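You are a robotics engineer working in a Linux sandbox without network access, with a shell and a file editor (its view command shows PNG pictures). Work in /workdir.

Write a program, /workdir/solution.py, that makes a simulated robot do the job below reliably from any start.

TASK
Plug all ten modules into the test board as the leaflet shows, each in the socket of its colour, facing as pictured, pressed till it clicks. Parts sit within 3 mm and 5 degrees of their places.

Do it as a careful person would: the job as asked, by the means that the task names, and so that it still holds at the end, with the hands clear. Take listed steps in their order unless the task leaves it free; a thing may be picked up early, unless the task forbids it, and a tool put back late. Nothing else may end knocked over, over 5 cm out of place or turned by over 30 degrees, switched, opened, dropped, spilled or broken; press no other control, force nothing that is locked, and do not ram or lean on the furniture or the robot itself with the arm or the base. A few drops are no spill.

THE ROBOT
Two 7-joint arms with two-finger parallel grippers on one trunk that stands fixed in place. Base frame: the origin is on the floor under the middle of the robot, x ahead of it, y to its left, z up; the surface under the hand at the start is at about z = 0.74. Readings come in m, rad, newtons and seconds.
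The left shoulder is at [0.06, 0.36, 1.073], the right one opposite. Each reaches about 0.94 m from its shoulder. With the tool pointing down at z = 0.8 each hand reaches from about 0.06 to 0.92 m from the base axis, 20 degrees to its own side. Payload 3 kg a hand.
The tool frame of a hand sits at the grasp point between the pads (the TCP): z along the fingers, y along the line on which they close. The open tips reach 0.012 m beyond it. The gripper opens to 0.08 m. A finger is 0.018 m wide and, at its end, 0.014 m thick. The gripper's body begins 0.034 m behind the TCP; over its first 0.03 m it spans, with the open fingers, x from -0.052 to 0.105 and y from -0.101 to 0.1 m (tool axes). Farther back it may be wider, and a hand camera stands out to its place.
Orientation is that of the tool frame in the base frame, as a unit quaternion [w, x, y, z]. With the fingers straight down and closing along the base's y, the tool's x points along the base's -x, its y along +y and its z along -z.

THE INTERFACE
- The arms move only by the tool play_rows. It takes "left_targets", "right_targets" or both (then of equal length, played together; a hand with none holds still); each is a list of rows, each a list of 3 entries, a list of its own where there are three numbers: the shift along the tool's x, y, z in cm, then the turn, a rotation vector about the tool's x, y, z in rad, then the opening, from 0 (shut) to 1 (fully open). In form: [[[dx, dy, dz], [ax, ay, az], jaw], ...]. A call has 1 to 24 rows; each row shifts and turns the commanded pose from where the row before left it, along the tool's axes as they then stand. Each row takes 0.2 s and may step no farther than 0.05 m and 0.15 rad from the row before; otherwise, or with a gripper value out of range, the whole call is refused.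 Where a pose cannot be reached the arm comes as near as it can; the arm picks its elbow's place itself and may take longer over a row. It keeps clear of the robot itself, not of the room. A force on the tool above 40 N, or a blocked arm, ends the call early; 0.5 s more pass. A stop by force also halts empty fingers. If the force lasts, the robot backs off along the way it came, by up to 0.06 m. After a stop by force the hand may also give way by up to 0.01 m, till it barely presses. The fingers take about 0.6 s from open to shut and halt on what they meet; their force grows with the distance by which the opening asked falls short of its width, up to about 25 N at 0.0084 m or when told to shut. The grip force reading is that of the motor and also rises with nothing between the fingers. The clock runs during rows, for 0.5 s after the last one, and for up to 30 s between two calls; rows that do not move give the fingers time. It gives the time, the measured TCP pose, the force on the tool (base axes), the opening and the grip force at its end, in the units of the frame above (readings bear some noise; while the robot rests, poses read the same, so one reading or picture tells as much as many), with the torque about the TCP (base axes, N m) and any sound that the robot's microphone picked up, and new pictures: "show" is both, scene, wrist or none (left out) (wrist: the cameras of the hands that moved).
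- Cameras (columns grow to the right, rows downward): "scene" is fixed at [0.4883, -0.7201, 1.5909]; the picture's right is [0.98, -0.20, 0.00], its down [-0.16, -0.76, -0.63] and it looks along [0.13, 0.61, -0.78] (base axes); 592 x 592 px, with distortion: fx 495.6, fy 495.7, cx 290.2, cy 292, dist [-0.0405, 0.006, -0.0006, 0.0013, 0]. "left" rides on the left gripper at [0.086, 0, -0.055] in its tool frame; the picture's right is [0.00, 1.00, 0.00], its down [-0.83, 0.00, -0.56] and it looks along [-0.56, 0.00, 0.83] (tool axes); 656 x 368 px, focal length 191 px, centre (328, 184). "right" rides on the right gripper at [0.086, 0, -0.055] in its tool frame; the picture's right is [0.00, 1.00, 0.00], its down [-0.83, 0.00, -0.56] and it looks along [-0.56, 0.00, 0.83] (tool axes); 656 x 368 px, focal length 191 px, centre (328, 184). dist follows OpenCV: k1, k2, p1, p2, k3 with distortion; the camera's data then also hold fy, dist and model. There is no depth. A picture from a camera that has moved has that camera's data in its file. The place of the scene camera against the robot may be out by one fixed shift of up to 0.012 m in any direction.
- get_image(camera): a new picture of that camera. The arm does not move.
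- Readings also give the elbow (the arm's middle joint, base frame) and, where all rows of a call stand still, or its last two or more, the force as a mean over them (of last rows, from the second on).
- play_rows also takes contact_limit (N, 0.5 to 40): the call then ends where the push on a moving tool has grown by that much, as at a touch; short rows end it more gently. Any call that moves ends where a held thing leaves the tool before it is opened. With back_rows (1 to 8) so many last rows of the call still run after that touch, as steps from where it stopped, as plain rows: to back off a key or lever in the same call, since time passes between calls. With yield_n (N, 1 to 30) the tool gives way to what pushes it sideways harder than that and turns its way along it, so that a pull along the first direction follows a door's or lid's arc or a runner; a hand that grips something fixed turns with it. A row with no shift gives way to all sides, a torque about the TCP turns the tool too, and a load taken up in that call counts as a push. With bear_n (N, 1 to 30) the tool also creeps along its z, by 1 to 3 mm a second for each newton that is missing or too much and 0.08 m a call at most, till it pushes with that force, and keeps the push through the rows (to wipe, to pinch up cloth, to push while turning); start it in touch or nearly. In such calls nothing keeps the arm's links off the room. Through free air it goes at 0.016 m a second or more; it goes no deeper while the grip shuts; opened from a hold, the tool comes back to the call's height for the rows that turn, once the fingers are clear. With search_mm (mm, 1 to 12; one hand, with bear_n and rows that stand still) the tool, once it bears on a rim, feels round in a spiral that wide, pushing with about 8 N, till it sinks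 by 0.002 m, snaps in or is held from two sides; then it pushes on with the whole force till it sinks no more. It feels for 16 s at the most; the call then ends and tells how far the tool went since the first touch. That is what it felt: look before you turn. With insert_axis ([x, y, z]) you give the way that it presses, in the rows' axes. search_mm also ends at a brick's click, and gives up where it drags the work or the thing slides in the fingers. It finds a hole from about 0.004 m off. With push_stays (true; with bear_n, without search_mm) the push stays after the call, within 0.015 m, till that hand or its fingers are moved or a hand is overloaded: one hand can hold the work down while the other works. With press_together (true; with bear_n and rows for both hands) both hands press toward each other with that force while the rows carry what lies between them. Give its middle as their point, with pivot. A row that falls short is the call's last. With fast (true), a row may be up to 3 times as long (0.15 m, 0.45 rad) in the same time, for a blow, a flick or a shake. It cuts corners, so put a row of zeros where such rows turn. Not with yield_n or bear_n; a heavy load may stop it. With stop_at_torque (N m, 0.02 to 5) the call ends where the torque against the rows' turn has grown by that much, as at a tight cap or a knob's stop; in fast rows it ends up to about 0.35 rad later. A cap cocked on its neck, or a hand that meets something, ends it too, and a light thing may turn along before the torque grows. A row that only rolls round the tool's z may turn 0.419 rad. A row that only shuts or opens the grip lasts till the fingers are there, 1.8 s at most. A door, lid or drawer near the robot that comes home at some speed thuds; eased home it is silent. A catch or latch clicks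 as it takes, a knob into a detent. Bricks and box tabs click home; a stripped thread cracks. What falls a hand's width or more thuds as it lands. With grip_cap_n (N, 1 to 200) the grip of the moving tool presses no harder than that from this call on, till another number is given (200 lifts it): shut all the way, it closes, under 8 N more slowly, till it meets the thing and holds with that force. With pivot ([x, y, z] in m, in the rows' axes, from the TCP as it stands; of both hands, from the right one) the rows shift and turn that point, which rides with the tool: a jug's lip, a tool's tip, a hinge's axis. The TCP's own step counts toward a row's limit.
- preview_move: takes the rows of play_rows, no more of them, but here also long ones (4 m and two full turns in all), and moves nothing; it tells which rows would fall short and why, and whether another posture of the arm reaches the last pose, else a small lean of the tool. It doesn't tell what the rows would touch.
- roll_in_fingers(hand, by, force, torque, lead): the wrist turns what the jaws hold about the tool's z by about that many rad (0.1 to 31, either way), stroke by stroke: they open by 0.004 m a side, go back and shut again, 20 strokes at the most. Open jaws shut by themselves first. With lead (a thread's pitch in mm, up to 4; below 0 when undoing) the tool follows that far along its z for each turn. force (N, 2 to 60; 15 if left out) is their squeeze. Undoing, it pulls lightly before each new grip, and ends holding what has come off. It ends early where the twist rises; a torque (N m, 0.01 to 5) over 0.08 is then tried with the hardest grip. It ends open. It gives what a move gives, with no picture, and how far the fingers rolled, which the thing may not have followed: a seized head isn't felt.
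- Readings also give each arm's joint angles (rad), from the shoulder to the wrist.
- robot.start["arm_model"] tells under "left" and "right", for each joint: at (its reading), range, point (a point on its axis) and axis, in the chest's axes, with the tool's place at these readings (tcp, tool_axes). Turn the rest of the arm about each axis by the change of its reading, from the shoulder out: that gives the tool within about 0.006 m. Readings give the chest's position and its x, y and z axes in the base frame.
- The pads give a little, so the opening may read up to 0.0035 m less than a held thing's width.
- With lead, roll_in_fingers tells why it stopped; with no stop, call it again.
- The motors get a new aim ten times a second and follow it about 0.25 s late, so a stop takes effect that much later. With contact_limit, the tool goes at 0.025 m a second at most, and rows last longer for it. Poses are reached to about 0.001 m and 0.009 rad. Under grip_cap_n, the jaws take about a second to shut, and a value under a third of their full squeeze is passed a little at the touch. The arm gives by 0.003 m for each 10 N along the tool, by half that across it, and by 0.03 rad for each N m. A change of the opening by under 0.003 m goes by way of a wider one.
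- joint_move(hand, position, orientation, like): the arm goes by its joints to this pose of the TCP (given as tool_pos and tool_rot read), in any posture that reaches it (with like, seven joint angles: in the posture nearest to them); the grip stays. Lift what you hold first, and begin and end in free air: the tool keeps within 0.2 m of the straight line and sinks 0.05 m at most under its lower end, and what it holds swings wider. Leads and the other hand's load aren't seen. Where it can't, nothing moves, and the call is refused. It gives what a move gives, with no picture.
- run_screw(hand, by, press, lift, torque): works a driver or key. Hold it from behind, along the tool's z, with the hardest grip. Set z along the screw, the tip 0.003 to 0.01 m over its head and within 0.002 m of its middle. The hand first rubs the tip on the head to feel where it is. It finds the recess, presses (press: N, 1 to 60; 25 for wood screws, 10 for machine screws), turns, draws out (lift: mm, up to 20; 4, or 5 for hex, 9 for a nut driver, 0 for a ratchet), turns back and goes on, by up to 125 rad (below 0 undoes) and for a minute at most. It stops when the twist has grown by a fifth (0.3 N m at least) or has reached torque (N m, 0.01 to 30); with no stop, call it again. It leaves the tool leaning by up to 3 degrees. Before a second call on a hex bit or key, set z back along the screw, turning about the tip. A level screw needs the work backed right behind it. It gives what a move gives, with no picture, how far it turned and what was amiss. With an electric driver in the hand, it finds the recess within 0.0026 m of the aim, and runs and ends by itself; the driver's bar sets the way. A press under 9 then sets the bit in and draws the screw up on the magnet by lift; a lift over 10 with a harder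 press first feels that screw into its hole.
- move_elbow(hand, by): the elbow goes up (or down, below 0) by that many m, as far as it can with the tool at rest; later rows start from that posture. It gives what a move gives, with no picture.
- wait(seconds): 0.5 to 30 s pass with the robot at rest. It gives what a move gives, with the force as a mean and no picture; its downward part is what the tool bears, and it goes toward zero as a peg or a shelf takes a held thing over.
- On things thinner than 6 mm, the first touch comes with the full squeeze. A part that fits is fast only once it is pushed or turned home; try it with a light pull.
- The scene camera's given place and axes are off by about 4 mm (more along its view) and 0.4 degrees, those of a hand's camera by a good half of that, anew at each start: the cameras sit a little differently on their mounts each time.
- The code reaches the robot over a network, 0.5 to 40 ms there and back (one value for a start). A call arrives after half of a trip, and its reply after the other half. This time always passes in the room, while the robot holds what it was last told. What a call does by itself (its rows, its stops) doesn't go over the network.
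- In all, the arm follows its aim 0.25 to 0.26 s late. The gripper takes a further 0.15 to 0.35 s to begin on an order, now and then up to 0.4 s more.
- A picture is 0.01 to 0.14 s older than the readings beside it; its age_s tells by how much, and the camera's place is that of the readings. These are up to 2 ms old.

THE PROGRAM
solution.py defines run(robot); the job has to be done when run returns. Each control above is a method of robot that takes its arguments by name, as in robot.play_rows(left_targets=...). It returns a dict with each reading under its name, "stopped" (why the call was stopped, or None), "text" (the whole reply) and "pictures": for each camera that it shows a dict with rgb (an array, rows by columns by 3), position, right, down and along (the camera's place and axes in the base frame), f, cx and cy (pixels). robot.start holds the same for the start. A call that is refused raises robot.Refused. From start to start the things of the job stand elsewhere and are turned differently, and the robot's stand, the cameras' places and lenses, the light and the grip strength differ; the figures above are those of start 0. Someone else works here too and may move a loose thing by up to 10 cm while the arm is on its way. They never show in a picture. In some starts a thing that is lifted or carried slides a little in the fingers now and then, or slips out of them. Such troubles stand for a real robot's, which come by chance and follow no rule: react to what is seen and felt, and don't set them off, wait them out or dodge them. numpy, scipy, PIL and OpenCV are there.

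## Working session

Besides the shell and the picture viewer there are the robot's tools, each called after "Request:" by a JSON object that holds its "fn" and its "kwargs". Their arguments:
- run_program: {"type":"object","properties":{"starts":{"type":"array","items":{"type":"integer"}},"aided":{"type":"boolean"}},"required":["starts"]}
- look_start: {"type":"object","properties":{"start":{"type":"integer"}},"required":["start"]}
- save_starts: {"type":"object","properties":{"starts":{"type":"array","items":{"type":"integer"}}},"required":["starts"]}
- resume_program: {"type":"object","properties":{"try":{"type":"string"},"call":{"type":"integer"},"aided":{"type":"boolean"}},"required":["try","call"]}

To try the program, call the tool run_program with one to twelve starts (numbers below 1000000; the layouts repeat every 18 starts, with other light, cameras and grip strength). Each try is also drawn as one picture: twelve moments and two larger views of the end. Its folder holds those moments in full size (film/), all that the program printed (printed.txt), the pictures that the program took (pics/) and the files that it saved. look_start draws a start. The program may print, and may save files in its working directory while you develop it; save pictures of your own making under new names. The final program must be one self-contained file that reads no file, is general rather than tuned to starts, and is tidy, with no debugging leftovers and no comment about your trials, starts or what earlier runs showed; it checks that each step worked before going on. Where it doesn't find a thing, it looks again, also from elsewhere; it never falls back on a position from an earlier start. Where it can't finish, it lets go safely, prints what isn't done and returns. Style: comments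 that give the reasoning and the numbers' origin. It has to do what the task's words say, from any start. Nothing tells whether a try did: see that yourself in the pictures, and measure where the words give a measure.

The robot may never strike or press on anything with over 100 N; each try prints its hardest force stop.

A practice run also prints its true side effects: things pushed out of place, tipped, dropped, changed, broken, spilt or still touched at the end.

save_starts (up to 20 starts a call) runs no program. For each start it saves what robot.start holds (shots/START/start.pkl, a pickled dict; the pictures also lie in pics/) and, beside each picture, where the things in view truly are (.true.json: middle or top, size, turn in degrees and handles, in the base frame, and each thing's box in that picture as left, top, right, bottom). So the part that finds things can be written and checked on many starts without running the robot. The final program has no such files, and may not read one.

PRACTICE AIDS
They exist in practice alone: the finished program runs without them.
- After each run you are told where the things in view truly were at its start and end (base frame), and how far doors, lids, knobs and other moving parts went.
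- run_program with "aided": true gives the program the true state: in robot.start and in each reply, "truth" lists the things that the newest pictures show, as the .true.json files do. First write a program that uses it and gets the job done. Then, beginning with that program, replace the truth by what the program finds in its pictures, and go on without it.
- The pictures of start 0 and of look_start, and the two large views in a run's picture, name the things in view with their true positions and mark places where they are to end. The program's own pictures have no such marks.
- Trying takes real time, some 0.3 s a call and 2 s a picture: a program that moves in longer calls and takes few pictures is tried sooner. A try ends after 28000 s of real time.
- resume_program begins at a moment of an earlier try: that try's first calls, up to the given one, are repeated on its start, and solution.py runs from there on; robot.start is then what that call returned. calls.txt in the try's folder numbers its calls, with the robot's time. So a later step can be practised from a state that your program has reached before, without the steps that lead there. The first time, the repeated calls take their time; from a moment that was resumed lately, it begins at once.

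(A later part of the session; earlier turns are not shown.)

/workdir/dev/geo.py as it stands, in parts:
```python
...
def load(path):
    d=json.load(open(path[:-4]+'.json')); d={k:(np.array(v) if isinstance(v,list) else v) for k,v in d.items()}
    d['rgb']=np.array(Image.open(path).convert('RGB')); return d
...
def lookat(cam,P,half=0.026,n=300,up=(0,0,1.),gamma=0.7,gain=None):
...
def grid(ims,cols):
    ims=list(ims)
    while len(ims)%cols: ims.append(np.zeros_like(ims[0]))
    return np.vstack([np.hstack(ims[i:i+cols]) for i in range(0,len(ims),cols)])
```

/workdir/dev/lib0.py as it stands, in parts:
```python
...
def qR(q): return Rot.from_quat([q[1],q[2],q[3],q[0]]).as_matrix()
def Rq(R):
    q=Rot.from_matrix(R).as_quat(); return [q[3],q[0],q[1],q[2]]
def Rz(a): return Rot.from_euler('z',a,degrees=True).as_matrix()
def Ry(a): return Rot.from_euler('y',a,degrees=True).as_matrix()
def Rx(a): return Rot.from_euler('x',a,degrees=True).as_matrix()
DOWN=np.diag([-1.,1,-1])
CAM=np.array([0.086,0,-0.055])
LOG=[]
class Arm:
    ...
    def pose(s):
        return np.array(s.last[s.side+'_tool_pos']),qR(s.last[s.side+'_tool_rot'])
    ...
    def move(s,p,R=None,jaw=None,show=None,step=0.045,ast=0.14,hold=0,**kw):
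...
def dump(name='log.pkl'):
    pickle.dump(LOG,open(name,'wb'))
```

```bash
cd /workdir
cat dev/lib0.py > solution.py; cat >> solution.py <<'E'
def run(robot):
    L=Arm(robot,'left'); R=Arm(robot,'right')
    R.move([0.45,-0.45,1.05],DOWN)
    def err(r,p,T):
        return ((np.array(r['left_tool_pos'])-p)*1000).round(1),np.degrees(Rot.from_matrix(qR(r['left_tool_rot'])@T.T).as_rotvec()).round(2),r['t']
    for p,y in (([0.7,0.2,0.83],-90),([0.76,0.03,0.82],-90),([0.45,0.1,0.82],0),([0.45,0.1,0.88],0)):
        p=np.array(p); T=Rz(y)@DOWN
        L.move(p,T)
        for i in range(4):
            r=robot.wait(seconds=0.5); print('   wait',*err(r,p,T))
        for i in range(3):
            Rm=qR(r['left_tool_rot'])
            d=Rm.T@(p-r['left_tool_pos'])*100; a=Rot.from_matrix(Rm.T@T).as_rotvec()
            r=robot.play_rows(left_targets=[[list(d),list(a),1.0]]+[[[0,0,0],[0,0,0],1.0]]*2); print('   corr',*err(r,p,T))
        r=robot.wait(seconds=2); print('   wait',*err(r,p,T))
        for i in range(3):
            r=robot.play_rows(left_targets=[[[0,0,0.4],[0,0,0],1.0]]+[[[0,0,0],[0,0,0],1.0]]*2); print('   down',*err(r,p,T))
        L.last=r; L.cp,L.cR=L.pose()
    r=robot.preview_move(left_targets=[[[-50,0,0],[0,0,0],1.0],[[0,0,0],[0,0,2.5],1.0]]); print(r)
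    r=robot.preview_move(left_targets=[[[-10,0,0],[0,0,0],1.0]]); print(r)
    r=robot.preview_move(left_targets=[[[-10,0,0],[0,0,2.5],1.0]]); print(r)
    r=robot.get_image(camera='left'); print(r.keys(), r['text'])
    r=robot.joint_move(hand='left',position=[0.5,0.2,0.9],orientation=Rq(Rz(-200)@DOWN)); print(r['text'])
    r=robot.joint_move(hand='left',position=[0.5,0.3,0.9],orientation=Rq(Rz(70)@DOWN)); print(r['text'])
E
```

```text
(no output)
```

Request:
{"fn": "run_program", "kwargs": {"starts": [29]}}

```text
start 29: the program ran to its end; ended at 75 s after 55 calls; force stops 0; side effects: none; picture: runs/008_start29/film.png
truly, at the start (base frame, m): blue speed module middle [0.766, 0.186, 0.746], turned 75.0 degrees; blue speed module middle [0.795, 0.3, 0.758], turned 144.0 degrees; blue speed module middle [0.786, 0.369, 0.758], turned -109.0 degrees; blue speed module middle [0.506, 0.357, 0.758], turned 90.0 degrees; teal flight module middle [0.478, 0.028, 0.754], turned 130.0 degrees; beige satellite module middle [0.375, 0.041, 0.751], turned -47.0 degrees; white radio module middle [0.567, 0.153, 0.758], turned -133.0 degrees; purple video module middle [0.553, 0.021, 0.752], turned -72.0 degrees; black filter module middle [0.741, -0.22, 0.764], turned 88.0 degrees; yellow power plug middle [0.478, 0.15, 0.758], turned -77.0 degrees; speed module holder middle [0.64, 0.377, 0.748], turned -90.0 degrees; module holder middle [0.694, -0.19, 0.748], turned -88.0 degrees
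truly, at the end (base frame, m): blue speed module middle [0.766, 0.186, 0.746], turned 75.0 degrees; blue speed module middle [0.795, 0.3, 0.758], turned 144.0 degrees; blue speed module middle [0.786, 0.369, 0.758], turned -109.0 degrees; blue speed module middle [0.506, 0.357, 0.758], turned 90.0 degrees; teal flight module middle [0.478, 0.028, 0.754], turned 130.0 degrees; beige satellite module middle [0.375, 0.041, 0.751], turned -47.0 degrees; white radio module middle [0.567, 0.153, 0.758], turned -133.0 degrees; purple video module middle [0.553, 0.021, 0.752], turned -72.0 degrees; black filter module middle [0.741, -0.22, 0.764], turned 88.0 degrees; yellow power plug middle [0.478, 0.15, 0.758], turned -77.0 degrees; speed module holder middle [0.64, 0.377, 0.748], turned -90.0 degrees
.1] [ 0.   -0.11 -0.23] 53.9
   wait [-0.2  0.5  0.1] [ 0.   -0.11 -0.23] 54.9
   corr [ 0.7 -0.3  0.2] [ 0.11 -0.11 -0.23] 56.0
   corr [0.1 0.2 0. ] [-0.34  0.23  0.34] 57.2
   corr [0.  0.2 0. ] [ 0.11 -0.11 -0.23] 58.3
   wait [0.  0.2 0. ] [ 0.   -0.11 -0.23] 60.8
   down [-0.3  0.2 -4.5] [ 0.11 -0.11 -0.23] 61.9
   down [-0.4  0.3 -8.5] [ 0.11 -0.11 -0.23] 63.1
   down [ -0.4   0.2 -11.9] [ 0.   -0.11 -0.23] 64.2
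{'stopped': None, 'text': 'left hand would fall short: row 1, 2 (row 1: the arm is stretched; short by 0.125 m and 0.0 rad; no clear posture reaches the last pose from here)', 'left hand would fall short': 'row 1, 2 (row 1: the arm is stretched; short by 0.125 m and 0.0 rad; no clear posture reaches the last pose from here)', 'pictures': {}}
{'stopped': None, 'text': 'every row is in reach', 'every row is in reach': '', 'pictures': {}}
{'stopped': None, 'text': 'every row is in reach', 'every row is in reach': '', 'pictures': {}}
dict_keys(['stopped', 'text', 'taken', 'pictures']) taken
t: 69.0
left_tool_pos: [0.4995, 0.2, 0.8999]
left_tool_rot: [0.0, 0.985, -0.174, 0.0]
left_contact_force: [-0.1, 0.4, -0.3]
left_torque: [-0.01, 0.0, 0.01]
left_gripper_width: 0.0804
left_gripper_force: 0.0
left_joint angles: [1.974, -0.918, -1.628, 2.409, -1.131, 1.066, -2.384]
left_elbow: [0.2357, 0.5591, 1.2599]
right_tool_pos: [0.4485, -0.4486, 1.0498]
right_tool_rot: [0.0, 0.0, 1.0, 0.0]
right_contact_force: [0.3, 0.4, 0.4]
right_torque: [-0.04, 0.0, -0.01]
right_gripper_width: 0.0801
right_gripper_force: 0.0
right_joint angles: [0.168, -0.464, -0.374, 2.569, -0.194, 1.018, -0.066]
right_elbow: [-0.0054, -0.3996, 1.39]
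chest position: [0.0001, 0.0, 1.0729]
chest axes: [[1.0, 0.0, 0.0], [0.0, 1.0, 0.0], [0.0, 0.0, 1.0]]
t: 74.7
left_tool_pos: [0.4996, 0.3004, 0.9]
left_tool_rot: [0.001, -0.576, 0.818, 0.0]
left_contact_force: [-0.5, -0.1, -0.3]
left_torque: [-0.02, -0.01, -0.01]
left_gripper_width: 0.0804
left_gripper_force: 0.1
left_joint angles: [0.236, -0.002, -0.099, 2.585, -0.002, 0.555, 1.363]
left_elbow: [0.1439, 0.3504, 1.3898]
right_tool_pos: [0.4486, -0.4486, 1.0498]
right_tool_rot: [0.0, 0.0, 1.0, 0.0]
right_contact_force: [-0.2, -0.3, -0.8]
right_torque: [0.05, 0.03, -0.03]
right_gripper_width: 0.0801
right_gripper_force: 0.0
right_joint angles: [0.168, -0.464, -0.374, 2.569, -0.194, 1.018, -0.066]
right_elbow: [-0.0054, -0.3996, 1.39]
chest position: [0.0002, 0.0, 1.0729]
chest axes: [[1.0, 0.0, -0.0001], [0.0, 1.0, 0.0], [0.0001, 0.0, 1.0]]
```

```bash
cd /workdir; grep -v '^right_\|^chest' runs/008_start29/printed.txt | cut -c1-700 | head -66
```

```text
right move [ 0.45 -0.45  1.05] err mm [-2.3  1.   0.2] deg [0.23 0.   0.11] t 2.4 F [-0.5, 0.8, -0.1] w 0.0801
left move [0.7  0.2  0.83] err mm [ 0.  -0.4  0.9] deg [ 0.08 -0.24 -0.16] t 5.3 F [0.2, 0.5, 0.8] w 0.0804
   wait [-0.4 -0.1  0.4] [ 0.08 -0.24 -0.  ] 6.3
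   wait [-0.4 -0.1  0.4] [ 0.08 -0.24 -0.  ] 7.3
   wait [-0.4 -0.1  0.4] [ 0.08 -0.24 -0.  ] 8.3
   wait [-0.4 -0.1  0.4] [ 0.08 -0.24 -0.  ] 9.4
   corr [ 0.5 -0.5  0.4] [-0.08  0.41 -0.  ] 10.5
   corr [ 0.   0.9 -0.3] [ 0.08 -0.24 -0.  ] 11.6
   corr [-0.3  0.8 -0.5] [-0.32 -0.    0.08] 12.7
   wait [-0.3 -0.1 -0.4] [-0.32 -0.   -0.  ] 15.2
   down [-0.3  0.2 -4.7] [-0.32 -0.   -0.  ] 16.4
   down [ 0.4 -0.4 -8.6] [-0.32 -0.   -0.  ] 17.5
   down [ -0.4   0.2 -11.8] [-0.32 -0.   -0.  ] 18.6
left move [0.76 0.03 0.82] err mm [ 0.7 -0.9 -1.8] deg [ 0.16  0.32 -0.  ] t 20.2 F [-0.1, 0.1, 0.6] w 0.0804
   wait [ 0.7 -0.4 -1.7] [0.08 0.24 0.08] 21.3
   wait [ 0.7 -0.5 -1.7] [0.08 0.24 0.08] 22.3
   wait [ 0.7 -0.5 -1.7] [0.08 0.24 0.08] 23.3
   wait [ 0.7 -0.5 -1.7] [0.08 0.24 0.08] 24.3
   corr [-0.4  0.1  0.1] [ 0.08  0.24 -0.  ] 25.5
   corr [ 0.4 -0.2  0. ] [-0.08 -0.24 -0.  ] 26.6
   corr [-0.6  0.3  0.1] [-0.08 -0.24 -0.  ] 27.7
   wait [-0.6  0.3  0. ] [-0.08 -0.24 -0.  ] 30.2
   down [-0.5  0.  -3.8] [-0.08 -0.24 -0.  ] 31.4
   down [-0.4  0.3 -8.1] [-0.08 -0.24 -0.  ] 32.5
   down [ -0.3   0.  -11.4] [-0.08 -0.24 -0.  ] 33.6
left move [0.45 0.1  0.82] err mm [-0.2  0.7  0.6] deg [0.34 0.   0.23] t 36.5 F [1.3, -0.8, -0.5] w 0.0804
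   wait [-0.3  0.9  0.3] [ 0.34  0.23 -0.11] 37.5
   wait [-0.3  0.9  0.3] [ 0.34  0.23 -0.11] 38.6
   wait [-0.3  0.9  0.3] [ 0.34  0.23 -0.11] 39.6
   wait [-0.3  0.9  0.3] [ 0.34  0.23 -0.11] 40.6
   corr [ 0.1 -0.5  0. ] [ 0.11 -0.23 -0.11] 41.8
   corr [0.9 0.3 0.6] [-0.34  0.   -0.11] 42.9
   corr [-1.1  0.3 -0.9] [0.23 0.11 0.34] 44.0
   wait [-1.1  0.3 -0.8] [0.23 0.11 0.34] 46.5
   down [-1.  -0.1 -5.3] [0.23 0.11 0.34] 47.6
   down [-1.   0.  -8.5] [0.23 0.11 0.34] 48.8
   down [ -1.1   0.  -12.4] [0.23 0.11 0.34] 49.9
left move [0.45 0.1  0.88] err mm [-0.3  0.7  0.2] deg [ 0.   -0.11 -0.23] t 50.8 F [-0.5, 0.6, -0.8] w 0.0804
   wait [-0.1  0.5  0.1] [ 0.11 -0.11 -0.23] 51.8
   wait [-0.1  0.5  0.1] [ 0.   -0.11 -0.23] 52.9
   wait [-0.1  0.5  0.1] [ 0.   -0.11 -0.23] 53.9
   wait [-0.2  0.5  0.1] [ 0.   -0.11 -0.23] 54.9
   corr [ 0.7 -0.3  0.2] [ 0.11 -0.11 -0.23] 56.0
   corr [0.1 0.2 0. ] [-0.34  0.23  0.34] 57.2
   corr [0.  0.2 0. ] [ 0.11 -0.11 -0.23] 58.3
   wait [0.  0.2 0. ] [ 0.   -0.11 -0.23] 60.8
   down [-0.3  0.2 -4.5] [ 0.11 -0.11 -0.23] 61.9
   down [-0.4  0.3 -8.5] [ 0.11 -0.11 -0.23] 63.1
   down [ -0.4   0.2 -11.9] [ 0.   -0.11 -0.23] 64.2
{'stopped': None, 'text': 'left hand would fall short: row 1, 2 (row 1: the arm is stretched; short by 0.125 m and 0.0 rad; no clear posture reaches the last pose from here)', 'left hand would fall short': 'row 1, 2 (row 1: the arm is stretched; short by 0.125 m and 0.0 rad; no clear posture reaches the last pose from here)', 'pictures': {}}
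{'stopped': None, 'text': 'every row is in reach', 'every row is in reach': '', 'pictures': {}}
{'stopped': None, 'text': 'every row is in reach', 'every row is in reach': '', 'pictures': {}}
dict_keys(['stopped', 'text', 'taken', 'pictures']) taken
t: 69.0
left_tool_pos: [0.4995, 0.2, 0.8999]
left_tool_rot: [0.0, 0.985, -0.174, 0.0]
left_contact_force: [-0.1, 0.4, -0.3]
left_torque: [-0.01, 0.0, 0.01]
left_gripper_width: 0.0804
left_gripper_force: 0.0
left_joint angles: [1.974, -0.918, -1.628, 2.409, -1.131, 1.066, -2.384]
left_elbow: [0.2357, 0.5591, 1.2599]
t: 74.7
left_tool_pos: [0.4996, 0.3004, 0.9]
left_tool_rot: [0.001, -0.576, 0.818, 0.0]
left_contact_force: [-0.5, -0.1, -0.3]
```

```bash
cd /workdir
cat dev/lib0.py > solution.py; cat >> solution.py <<'E'
def run(robot):
    L=Arm(robot,'left'); R=Arm(robot,'right')
    def tag(t): LOG[-1]['tag']=t
    def settle(A):
        A.last=robot.wait(seconds=0.5)
    def board(A,sg):
        for (dx,dy,z,yaw,lean) in ((0,0,0.84,0,0),(0,-.07,0.84,0,0),(0,.07,0.84,0,0),(0.04,0,0.93,0,0),(0.06,0,0.83,0,20),(-0.03,0,0.83,0,-25),(0,0,0.84,-45,0),(0,-0.03*sg,0.84,-90,0),(-.05,-0.03*sg,0.84,-90,0),(0,0,0.84,-135,0),(-0.05,0,0.84,-180,0),(-0.02,0,0.85,-180,-25),(0,0.03*sg,0.84,80,0)):
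            T=Ry(lean)@Rz(yaw*sg)@DOWN
            if yaw==80: A.move(A.cp,Rz(-50*sg)@DOWN)
            A.move([0.66+dx,0.11+dy-(0.03 if sg<0 else 0),z],T,hold=4,show='wrist'); tag('board')
        A.move([0.45,0.45*sg,1.05],DOWN)
    R.move([0.45,-0.45,1.05],DOWN)
    board(L,1); board(R,-1)
    # touch tests
    for a in (0,20,35,45,55,65,-20,-30,-40,-50):
        T=Rx(-a)@Rz(90)@DOWN
        s,c=np.sin(np.radians(abs(a))),np.cos(np.radians(abs(a)))
        for sgn in (1,):
            R.move([0.44,-0.42,0.85],T)
            up=T[2,0]>0
            h=max(0.012*c+0.009*s,(0.052 if up else 0.105)*s-0.034*c)+0.004
            R.move([0.44,-0.42,0.74+h],T,step=0.02,hold=2)
            r=robot.play_rows(right_targets=[[list(T.T@[0,0,-0.15]),[0,0,0],1.0]]*24,contact_limit=3)
            print('TOUCH',a,'camera up' if up else 'camera down',np.array(r['right_tool_pos'])[2]-0.74,r['right_contact_force'],r['right_torque'],r['stopped'] and 'stopped',r['right_joint angles'])
            R.last=r; R.cp,R.cR=R.pose(); R.move([0.44,-0.42,0.85])
    R.move([0.45,-0.45,1.05],DOWN)
    def show(H,V,sg,h,name,rolls=(0,45,90,180)):
        base=Rx(-90*sg)@DOWN
        P=np.array([0.55,0,1.02]); a=base[:,2]
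        H.move(P-a*0.2,base); H.move(P-a*(h-0.004),base)
        def view(beta,d,off=14,aim=P):
            b=np.radians(beta); los=-a*np.cos(b)+np.array([1,0,0])*np.sin(b)
            g=np.radians(beta-off); z=-a*np.cos(g)+np.array([1,0,0])*np.sin(g)
            x=-a*np.sin(g)-np.array([1,0,0])*np.cos(g)
            T=np.stack([x,np.cross(z,x),z],1)
            return aim-los*d-T@CAM,T
        V.move(*view(0,0.25))
        V.move(*view(0,0.06),hold=3,show='both'); tag(name)
        for beta,rs in ((45,rolls),(78,rolls[::-1])):
            V.move(*view(beta,0.062))
            for ro in rs:
                H.move(H.cp,base@Rz(ro*sg))
                V.move(V.cp,hold=2,show='wrist'); tag(name)
        if name=='blue':
            V.move(*view(90,0.15,off=20,aim=P-a*0.05),hold=2)
            for ro in (0,90,180):
                H.move(H.cp,base@Rz(ro*sg))
                V.move(V.cp,hold=2,show='wrist'); tag('hand')
            H.move(H.cp,base)
            V.move(*view(78,0.1))
        V.move(*view(0,0.25)); H.move(P-a*0.2,base)
    jobs=[('blue',(0.506,0.357),90,0.024),('teal',(0.478,0.028),130,0.022),('beige',(0.375,0.041),-47,0.018),
      ('purple',(0.553,0.021),-72,0.021),('white',(0.567,0.153),-133,0.028),('yellow',(0.478,0.15),-77,0.021),('black',(0.741,-0.22),88,0.024)]
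    for n,c,yaw,h in jobs:
        H,V,sg=(L,R,1) if n!='black' else (R,L,-1)
        z0=0.746 if n=='black' else 0.74
        V.move([0.45,-0.45*sg,1.05],DOWN)
        if yaw>85 and sg>0: yaw-=180
        w={'teal':.046,'beige':.036,'purple':.030}.get(n,.022)/0.08
        T=Rz(yaw)@DOWN
        H.move([c[0],c[1],0.86],DOWN,jaw=w); H.move([c[0],c[1],0.81],T,hold=2)
        H.move([c[0],c[1],z0+h],T,step=0.02,hold=2,show='wrist'); tag(n+' pre')
        H.move(H.cp,T,jaw=0,hold=2)
        H.move([c[0],c[1],0.84],T,show='wrist',hold=2,step=0.02); tag(n+' held')
        H.move([c[0],c[1],0.95],DOWN)
        show(H,V,sg,h,n)
        V.move([0.45,-0.45*sg,1.05],DOWN)
        H.move([c[0],c[1],0.95],DOWN); H.move([c[0],c[1],0.81],T,hold=2)
        H.move([c[0],c[1],z0+h+0.0005],T,step=0.01,hold=2)
        H.move(H.cp,T,jaw=w,hold=2); H.move([c[0],c[1],0.84],T,step=0.02); H.move([c[0],c[1],0.95],DOWN)
    dump()
E
```

```text
(no output)
```

Request:
{"fn": "run_program", "kwargs": {"starts": [29]}}

```text
start 29: the program ran to its end; ended at 658 s after 347 calls; force stops 2, the hardest at 43 N; side effects: none; picture: runs/009_start29/film.png
truly, at the start (base frame, m): blue speed module middle [0.766, 0.186, 0.746], turned 75.0 degrees; blue speed module middle [0.795, 0.3, 0.758], turned 144.0 degrees; blue speed module middle [0.786, 0.369, 0.758], turned -109.0 degrees; blue speed module middle [0.506, 0.357, 0.758], turned 90.0 degrees; teal flight module middle [0.478, 0.028, 0.754], turned 130.0 degrees; beige satellite module middle [0.375, 0.041, 0.751], turned -47.0 degrees; white radio module middle [0.567, 0.153, 0.758], turned -133.0 degrees; purple video module middle [0.553, 0.021, 0.752], turned -72.0 degrees; black filter module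 middle [0.741, -0.22, 0.764], turned 88.0 degrees; yellow power plug middle [0.478, 0.15, 0.758], turned -77.0 degrees; speed module holder middle [0.64, 0.377, 0.748], turned -90.0 degrees; module holder middle [0.694, -0.19, 0.748], turned -88.0 degrees
truly, at the end (base frame, m): blue speed module middle [0.766, 0.186, 0.746], turned 75.0 degrees; blue speed module middle [0.795, 0.3, 0.758], turned 144.0 degrees; blue speed module middle [0.786, 0.369, 0.758], turned -109.0 degrees; blue speed module middle [0.506, 0.357, 0.758], turned 90.0 degrees; white radio module middle [0.568, 0.152, 0.759], turned -133.0 degrees; black filter module middle [0.732, -0.194, 0.753], turned 37.0 degrees; module holder middle [0.694, -0.19, 0.748], turned -88.0 degrees; speed module holder middle [0.64, 0.377, 0.748], turned -90.0 degrees; yellow wire reel middle [1.01, -0.45, 0.765], turned -90.0 degrees
 0.1] w 0.0223
right move [ 0.55 -0.02  1.02] err mm [ 0.1  1.5 -0.2] deg [ 0.16 -0.32  0.16] t 623.1 F [-0.6, 0.2, 0.0] w 0.0001
left move [0.6082 0.041  1.02  ] err mm [ 1.4 -0.8  2.2] deg [-0.31 -0.09  0.18] t 624.2 F [0.5, -0.7, 1.1] w 0.0223
left move [0.5765 0.0661 1.02  ] err mm [ 16.2 -11.6   3.2] deg [ -0.09  -0.16 -14.57] t 625.7 F [0.4, 0.2, 0.3] w 0.0223
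right move [ 0.55 -0.02  1.02] err mm [ 0.1  1.6 -0.3] deg [ 0.16 -0.    0.16] t 626.4 F [0.1, 0.3, -1.3] w 0.0001
left move [0.5927 0.0545 1.0232] err mm [-0.1 -0.2 -0.1] deg [-0.07 -0.03 -0.03] t 627.5 F [0.3, 0.5, -0.5] w 0.0223
right move [ 0.55 -0.02  1.02] err mm [ 0.1  2.3 -0.3] deg [0.23 0.23 0.23] t 630.5 F [0.0, -0.3, -0.4] w 0.0001
left move [0.5927 0.0545 1.0232] err mm [-0.3  0.   0. ] deg [ 0.03 -0.07  0.07] t 631.6 F [0.1, 0.1, -0.7] w 0.0223
right move [ 0.55 -0.02  1.02] err mm [ 0.1  2.2 -0.4] deg [-0.04  0.54 -0.11] t 633.3 F [0.6, -1.2, -0.1] w 0.0001
left move [0.5927 0.0545 1.0232] err mm [-0.3  0.2  0. ] deg [ 0.03 -0.07  0.07] t 634.5 F [-0.2, -0.4, -0.2] w 0.0223
right move [ 0.55 -0.02  1.02] err mm [0.8 1.9 0. ] deg [-0.16  0.24  0.41] t 636.2 F [0.4, -0.1, -0.9] w 0.0001
left move [0.5927 0.0545 1.0232] err mm [-0.3  0.2  0. ] deg [0. 0. 0.] t 637.3 F [-0.6, -0.5, -0.6] w 0.0223
left move [0.6201 0.1758 1.02  ] err mm [-1.5 -0.8 -0.1] deg [0.36 0.28 0.19] t 639.4 F [0.8, 0.2, -0.4] w 0.0223
right move [ 0.55 -0.2   1.02] err mm [-0.3  1.3  1.9] deg [-0.08  0.16  0.32] t 641.0 F [0.3, -0.4, 0.1] w 0.0001
left move [0.45 0.45 1.05] err mm [-1.9  0.  -0.9] deg [-0.23 -0.23  0.34] t 643.9 F [0.4, -0.2, 0.0] w 0.0223
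right move [ 0.741 -0.22   0.95 ] err mm [ 0.8  2.4 -0.8] deg [0.11 0.11 0.11] t 647.5 F [0.2, 0.6, 0.4] w 0.0001
right move [ 0.741 -0.22   0.81 ] err mm [ 0.4  3.7 -0.5] deg [0.09 0.4  0.06] t 651.4 F [0.4, -0.2, 0.0] w 0.0001
STOP stopped in row 6 (right hand): the force on the tool passed its limit at 43 N (the readings are from after the stop); the commanded pose is now the measured one
right move [ 0.741  -0.22    0.7705] err mm [ 7.4  6.2 25. ] deg [ 0.07 -0.57  0.06] t 653.0 F [1.7, -0.3, 3.8] w 0.0043
right move [ 0.7484 -0.2138  0.7955] err mm [-0.9 -0.1 -0.8] deg [-0.08  0.08  0.06] t 654.1 F [-0.8, -0.1, 3.6] w 0.022
right move [ 0.741 -0.22   0.84 ] err mm [-0.2  0.2 -0.9] deg [-0.16  0.    0.06] t 655.3 F [-0.4, 0.0, -0.6] w 0.022
right move [ 0.741 -0.22   0.95 ] err mm [-0.3  0.7 -1.1] deg [ 0.23 -0.11 -0.11] t 658.0 F [0.5, 0.4, 0.3] w 0.022
```

```bash
cd /workdir; grep 'TOUCH\|STOP' runs/009_start29/printed.txt | cut -c1-200
```

```text
TOUCH 0 camera down 0.012399999999999967 [1.1, -0.7, 0.0] [-0.01, 0.03, 0.0] stopped [0.365, 0.417, -0.321, 2.642, 0.925, 0.166, -2.419]
TOUCH 20 camera up 0.014800000000000035 [0.3, 0.1, 0.2] [0.02, -0.01, 0.01] stopped [0.682, 0.489, -0.714, 2.695, -0.436, 0.086, -1.108]
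TOUCH 35 camera up 0.015800000000000036 [0.0, 0.7, 0.6] [-0.02, 0.04, 0.0] stopped [0.904, 0.579, -0.838, 2.632, -0.791, 0.26, -0.654]
TOUCH 45 camera up 0.015000000000000013 [-0.1, 0.5, 0.0] [0.01, 0.0, 0.0] stopped [0.976, 0.642, -0.822, 2.58, -0.848, 0.417, -0.52]
TOUCH 55 camera up 0.017000000000000015 [0.4, 0.0, 0.5] [0.01, 0.03, -0.03] stopped [1.031, 0.702, -0.785, 2.534, -0.853, 0.585, -0.433]
TOUCH 65 camera up 0.027800000000000047 [-0.1, 0.8, 1.6] [0.05, 0.0, 0.02] stopped [1.079, 0.747, -0.754, 2.485, -0.838, 0.763, -0.403]
TOUCH -20 camera down 0.014700000000000046 [-0.1, -0.6, -0.1] [0.0, 0.05, -0.01] stopped [0.564, 0.494, -0.686, 2.543, 1.286, 0.681, -2.852]
TOUCH -30 camera down 0.01529999999999998 [0.4, -0.2, 0.6] [-0.01, 0.01, 0.01] stopped [0.503, 0.539, -0.724, 2.498, 1.299, 0.913, -2.929]
TOUCH -40 camera down 0.023299999999999987 [0.8, -0.1, -0.3] [0.01, 0.02, 0.0] stopped [0.424, 0.576, -0.745, 2.449, 1.272, 1.122, -2.971]
TOUCH -50 camera down 0.04180000000000006 [0.9, -0.2, -0.8] [-0.01, -0.04, 0.0] stopped [0.323, 0.585, -0.737, 2.405, 1.225, 1.323, -2.986]
STOP stopped in row 2 (right hand): the held thing left the tool; the commanded pose is now the measured one
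STOP stopped in row 6 (right hand): the force on the tool passed its limit at 43 N (the readings are from after the stop); the commanded pose is now the measured one
```

```bash
cd /workdir/dev
cat > show.py <<'E'
from geo import *
import pickle,sys
L=pickle.load(open('../runs/009_start29/log.pkl','rb'))
if __name__=='__main__':
    ims=[]
    for n in ('blue','teal','beige','purple','white','yellow','black'):
        V='left' if n=='black' else 'right'
        for r in L:
            if r['tag']==n:
                ims.append(lookat(r['pictures'][V],[0.55,0.005 if n!='black' else -0.005,1.02],half=0.024,n=200,up=(0,0,1.),gain=1.1))
    Image.fromarray(grid(ims,9)).save('../v.png')
    ims=[r['pictures']['right']['rgb'] for r in L if r['tag']=='hand']+[r['pictures']['left']['rgb'] for r in L if r['tag']=='blue held']
    Image.fromarray(cv2.resize(grid(ims,2),None,fx=1.3,fy=1.3,interpolation=cv2.INTER_CUBIC)).save('../v2.png')
E
python3 show.py
```

```text
(no output)
```

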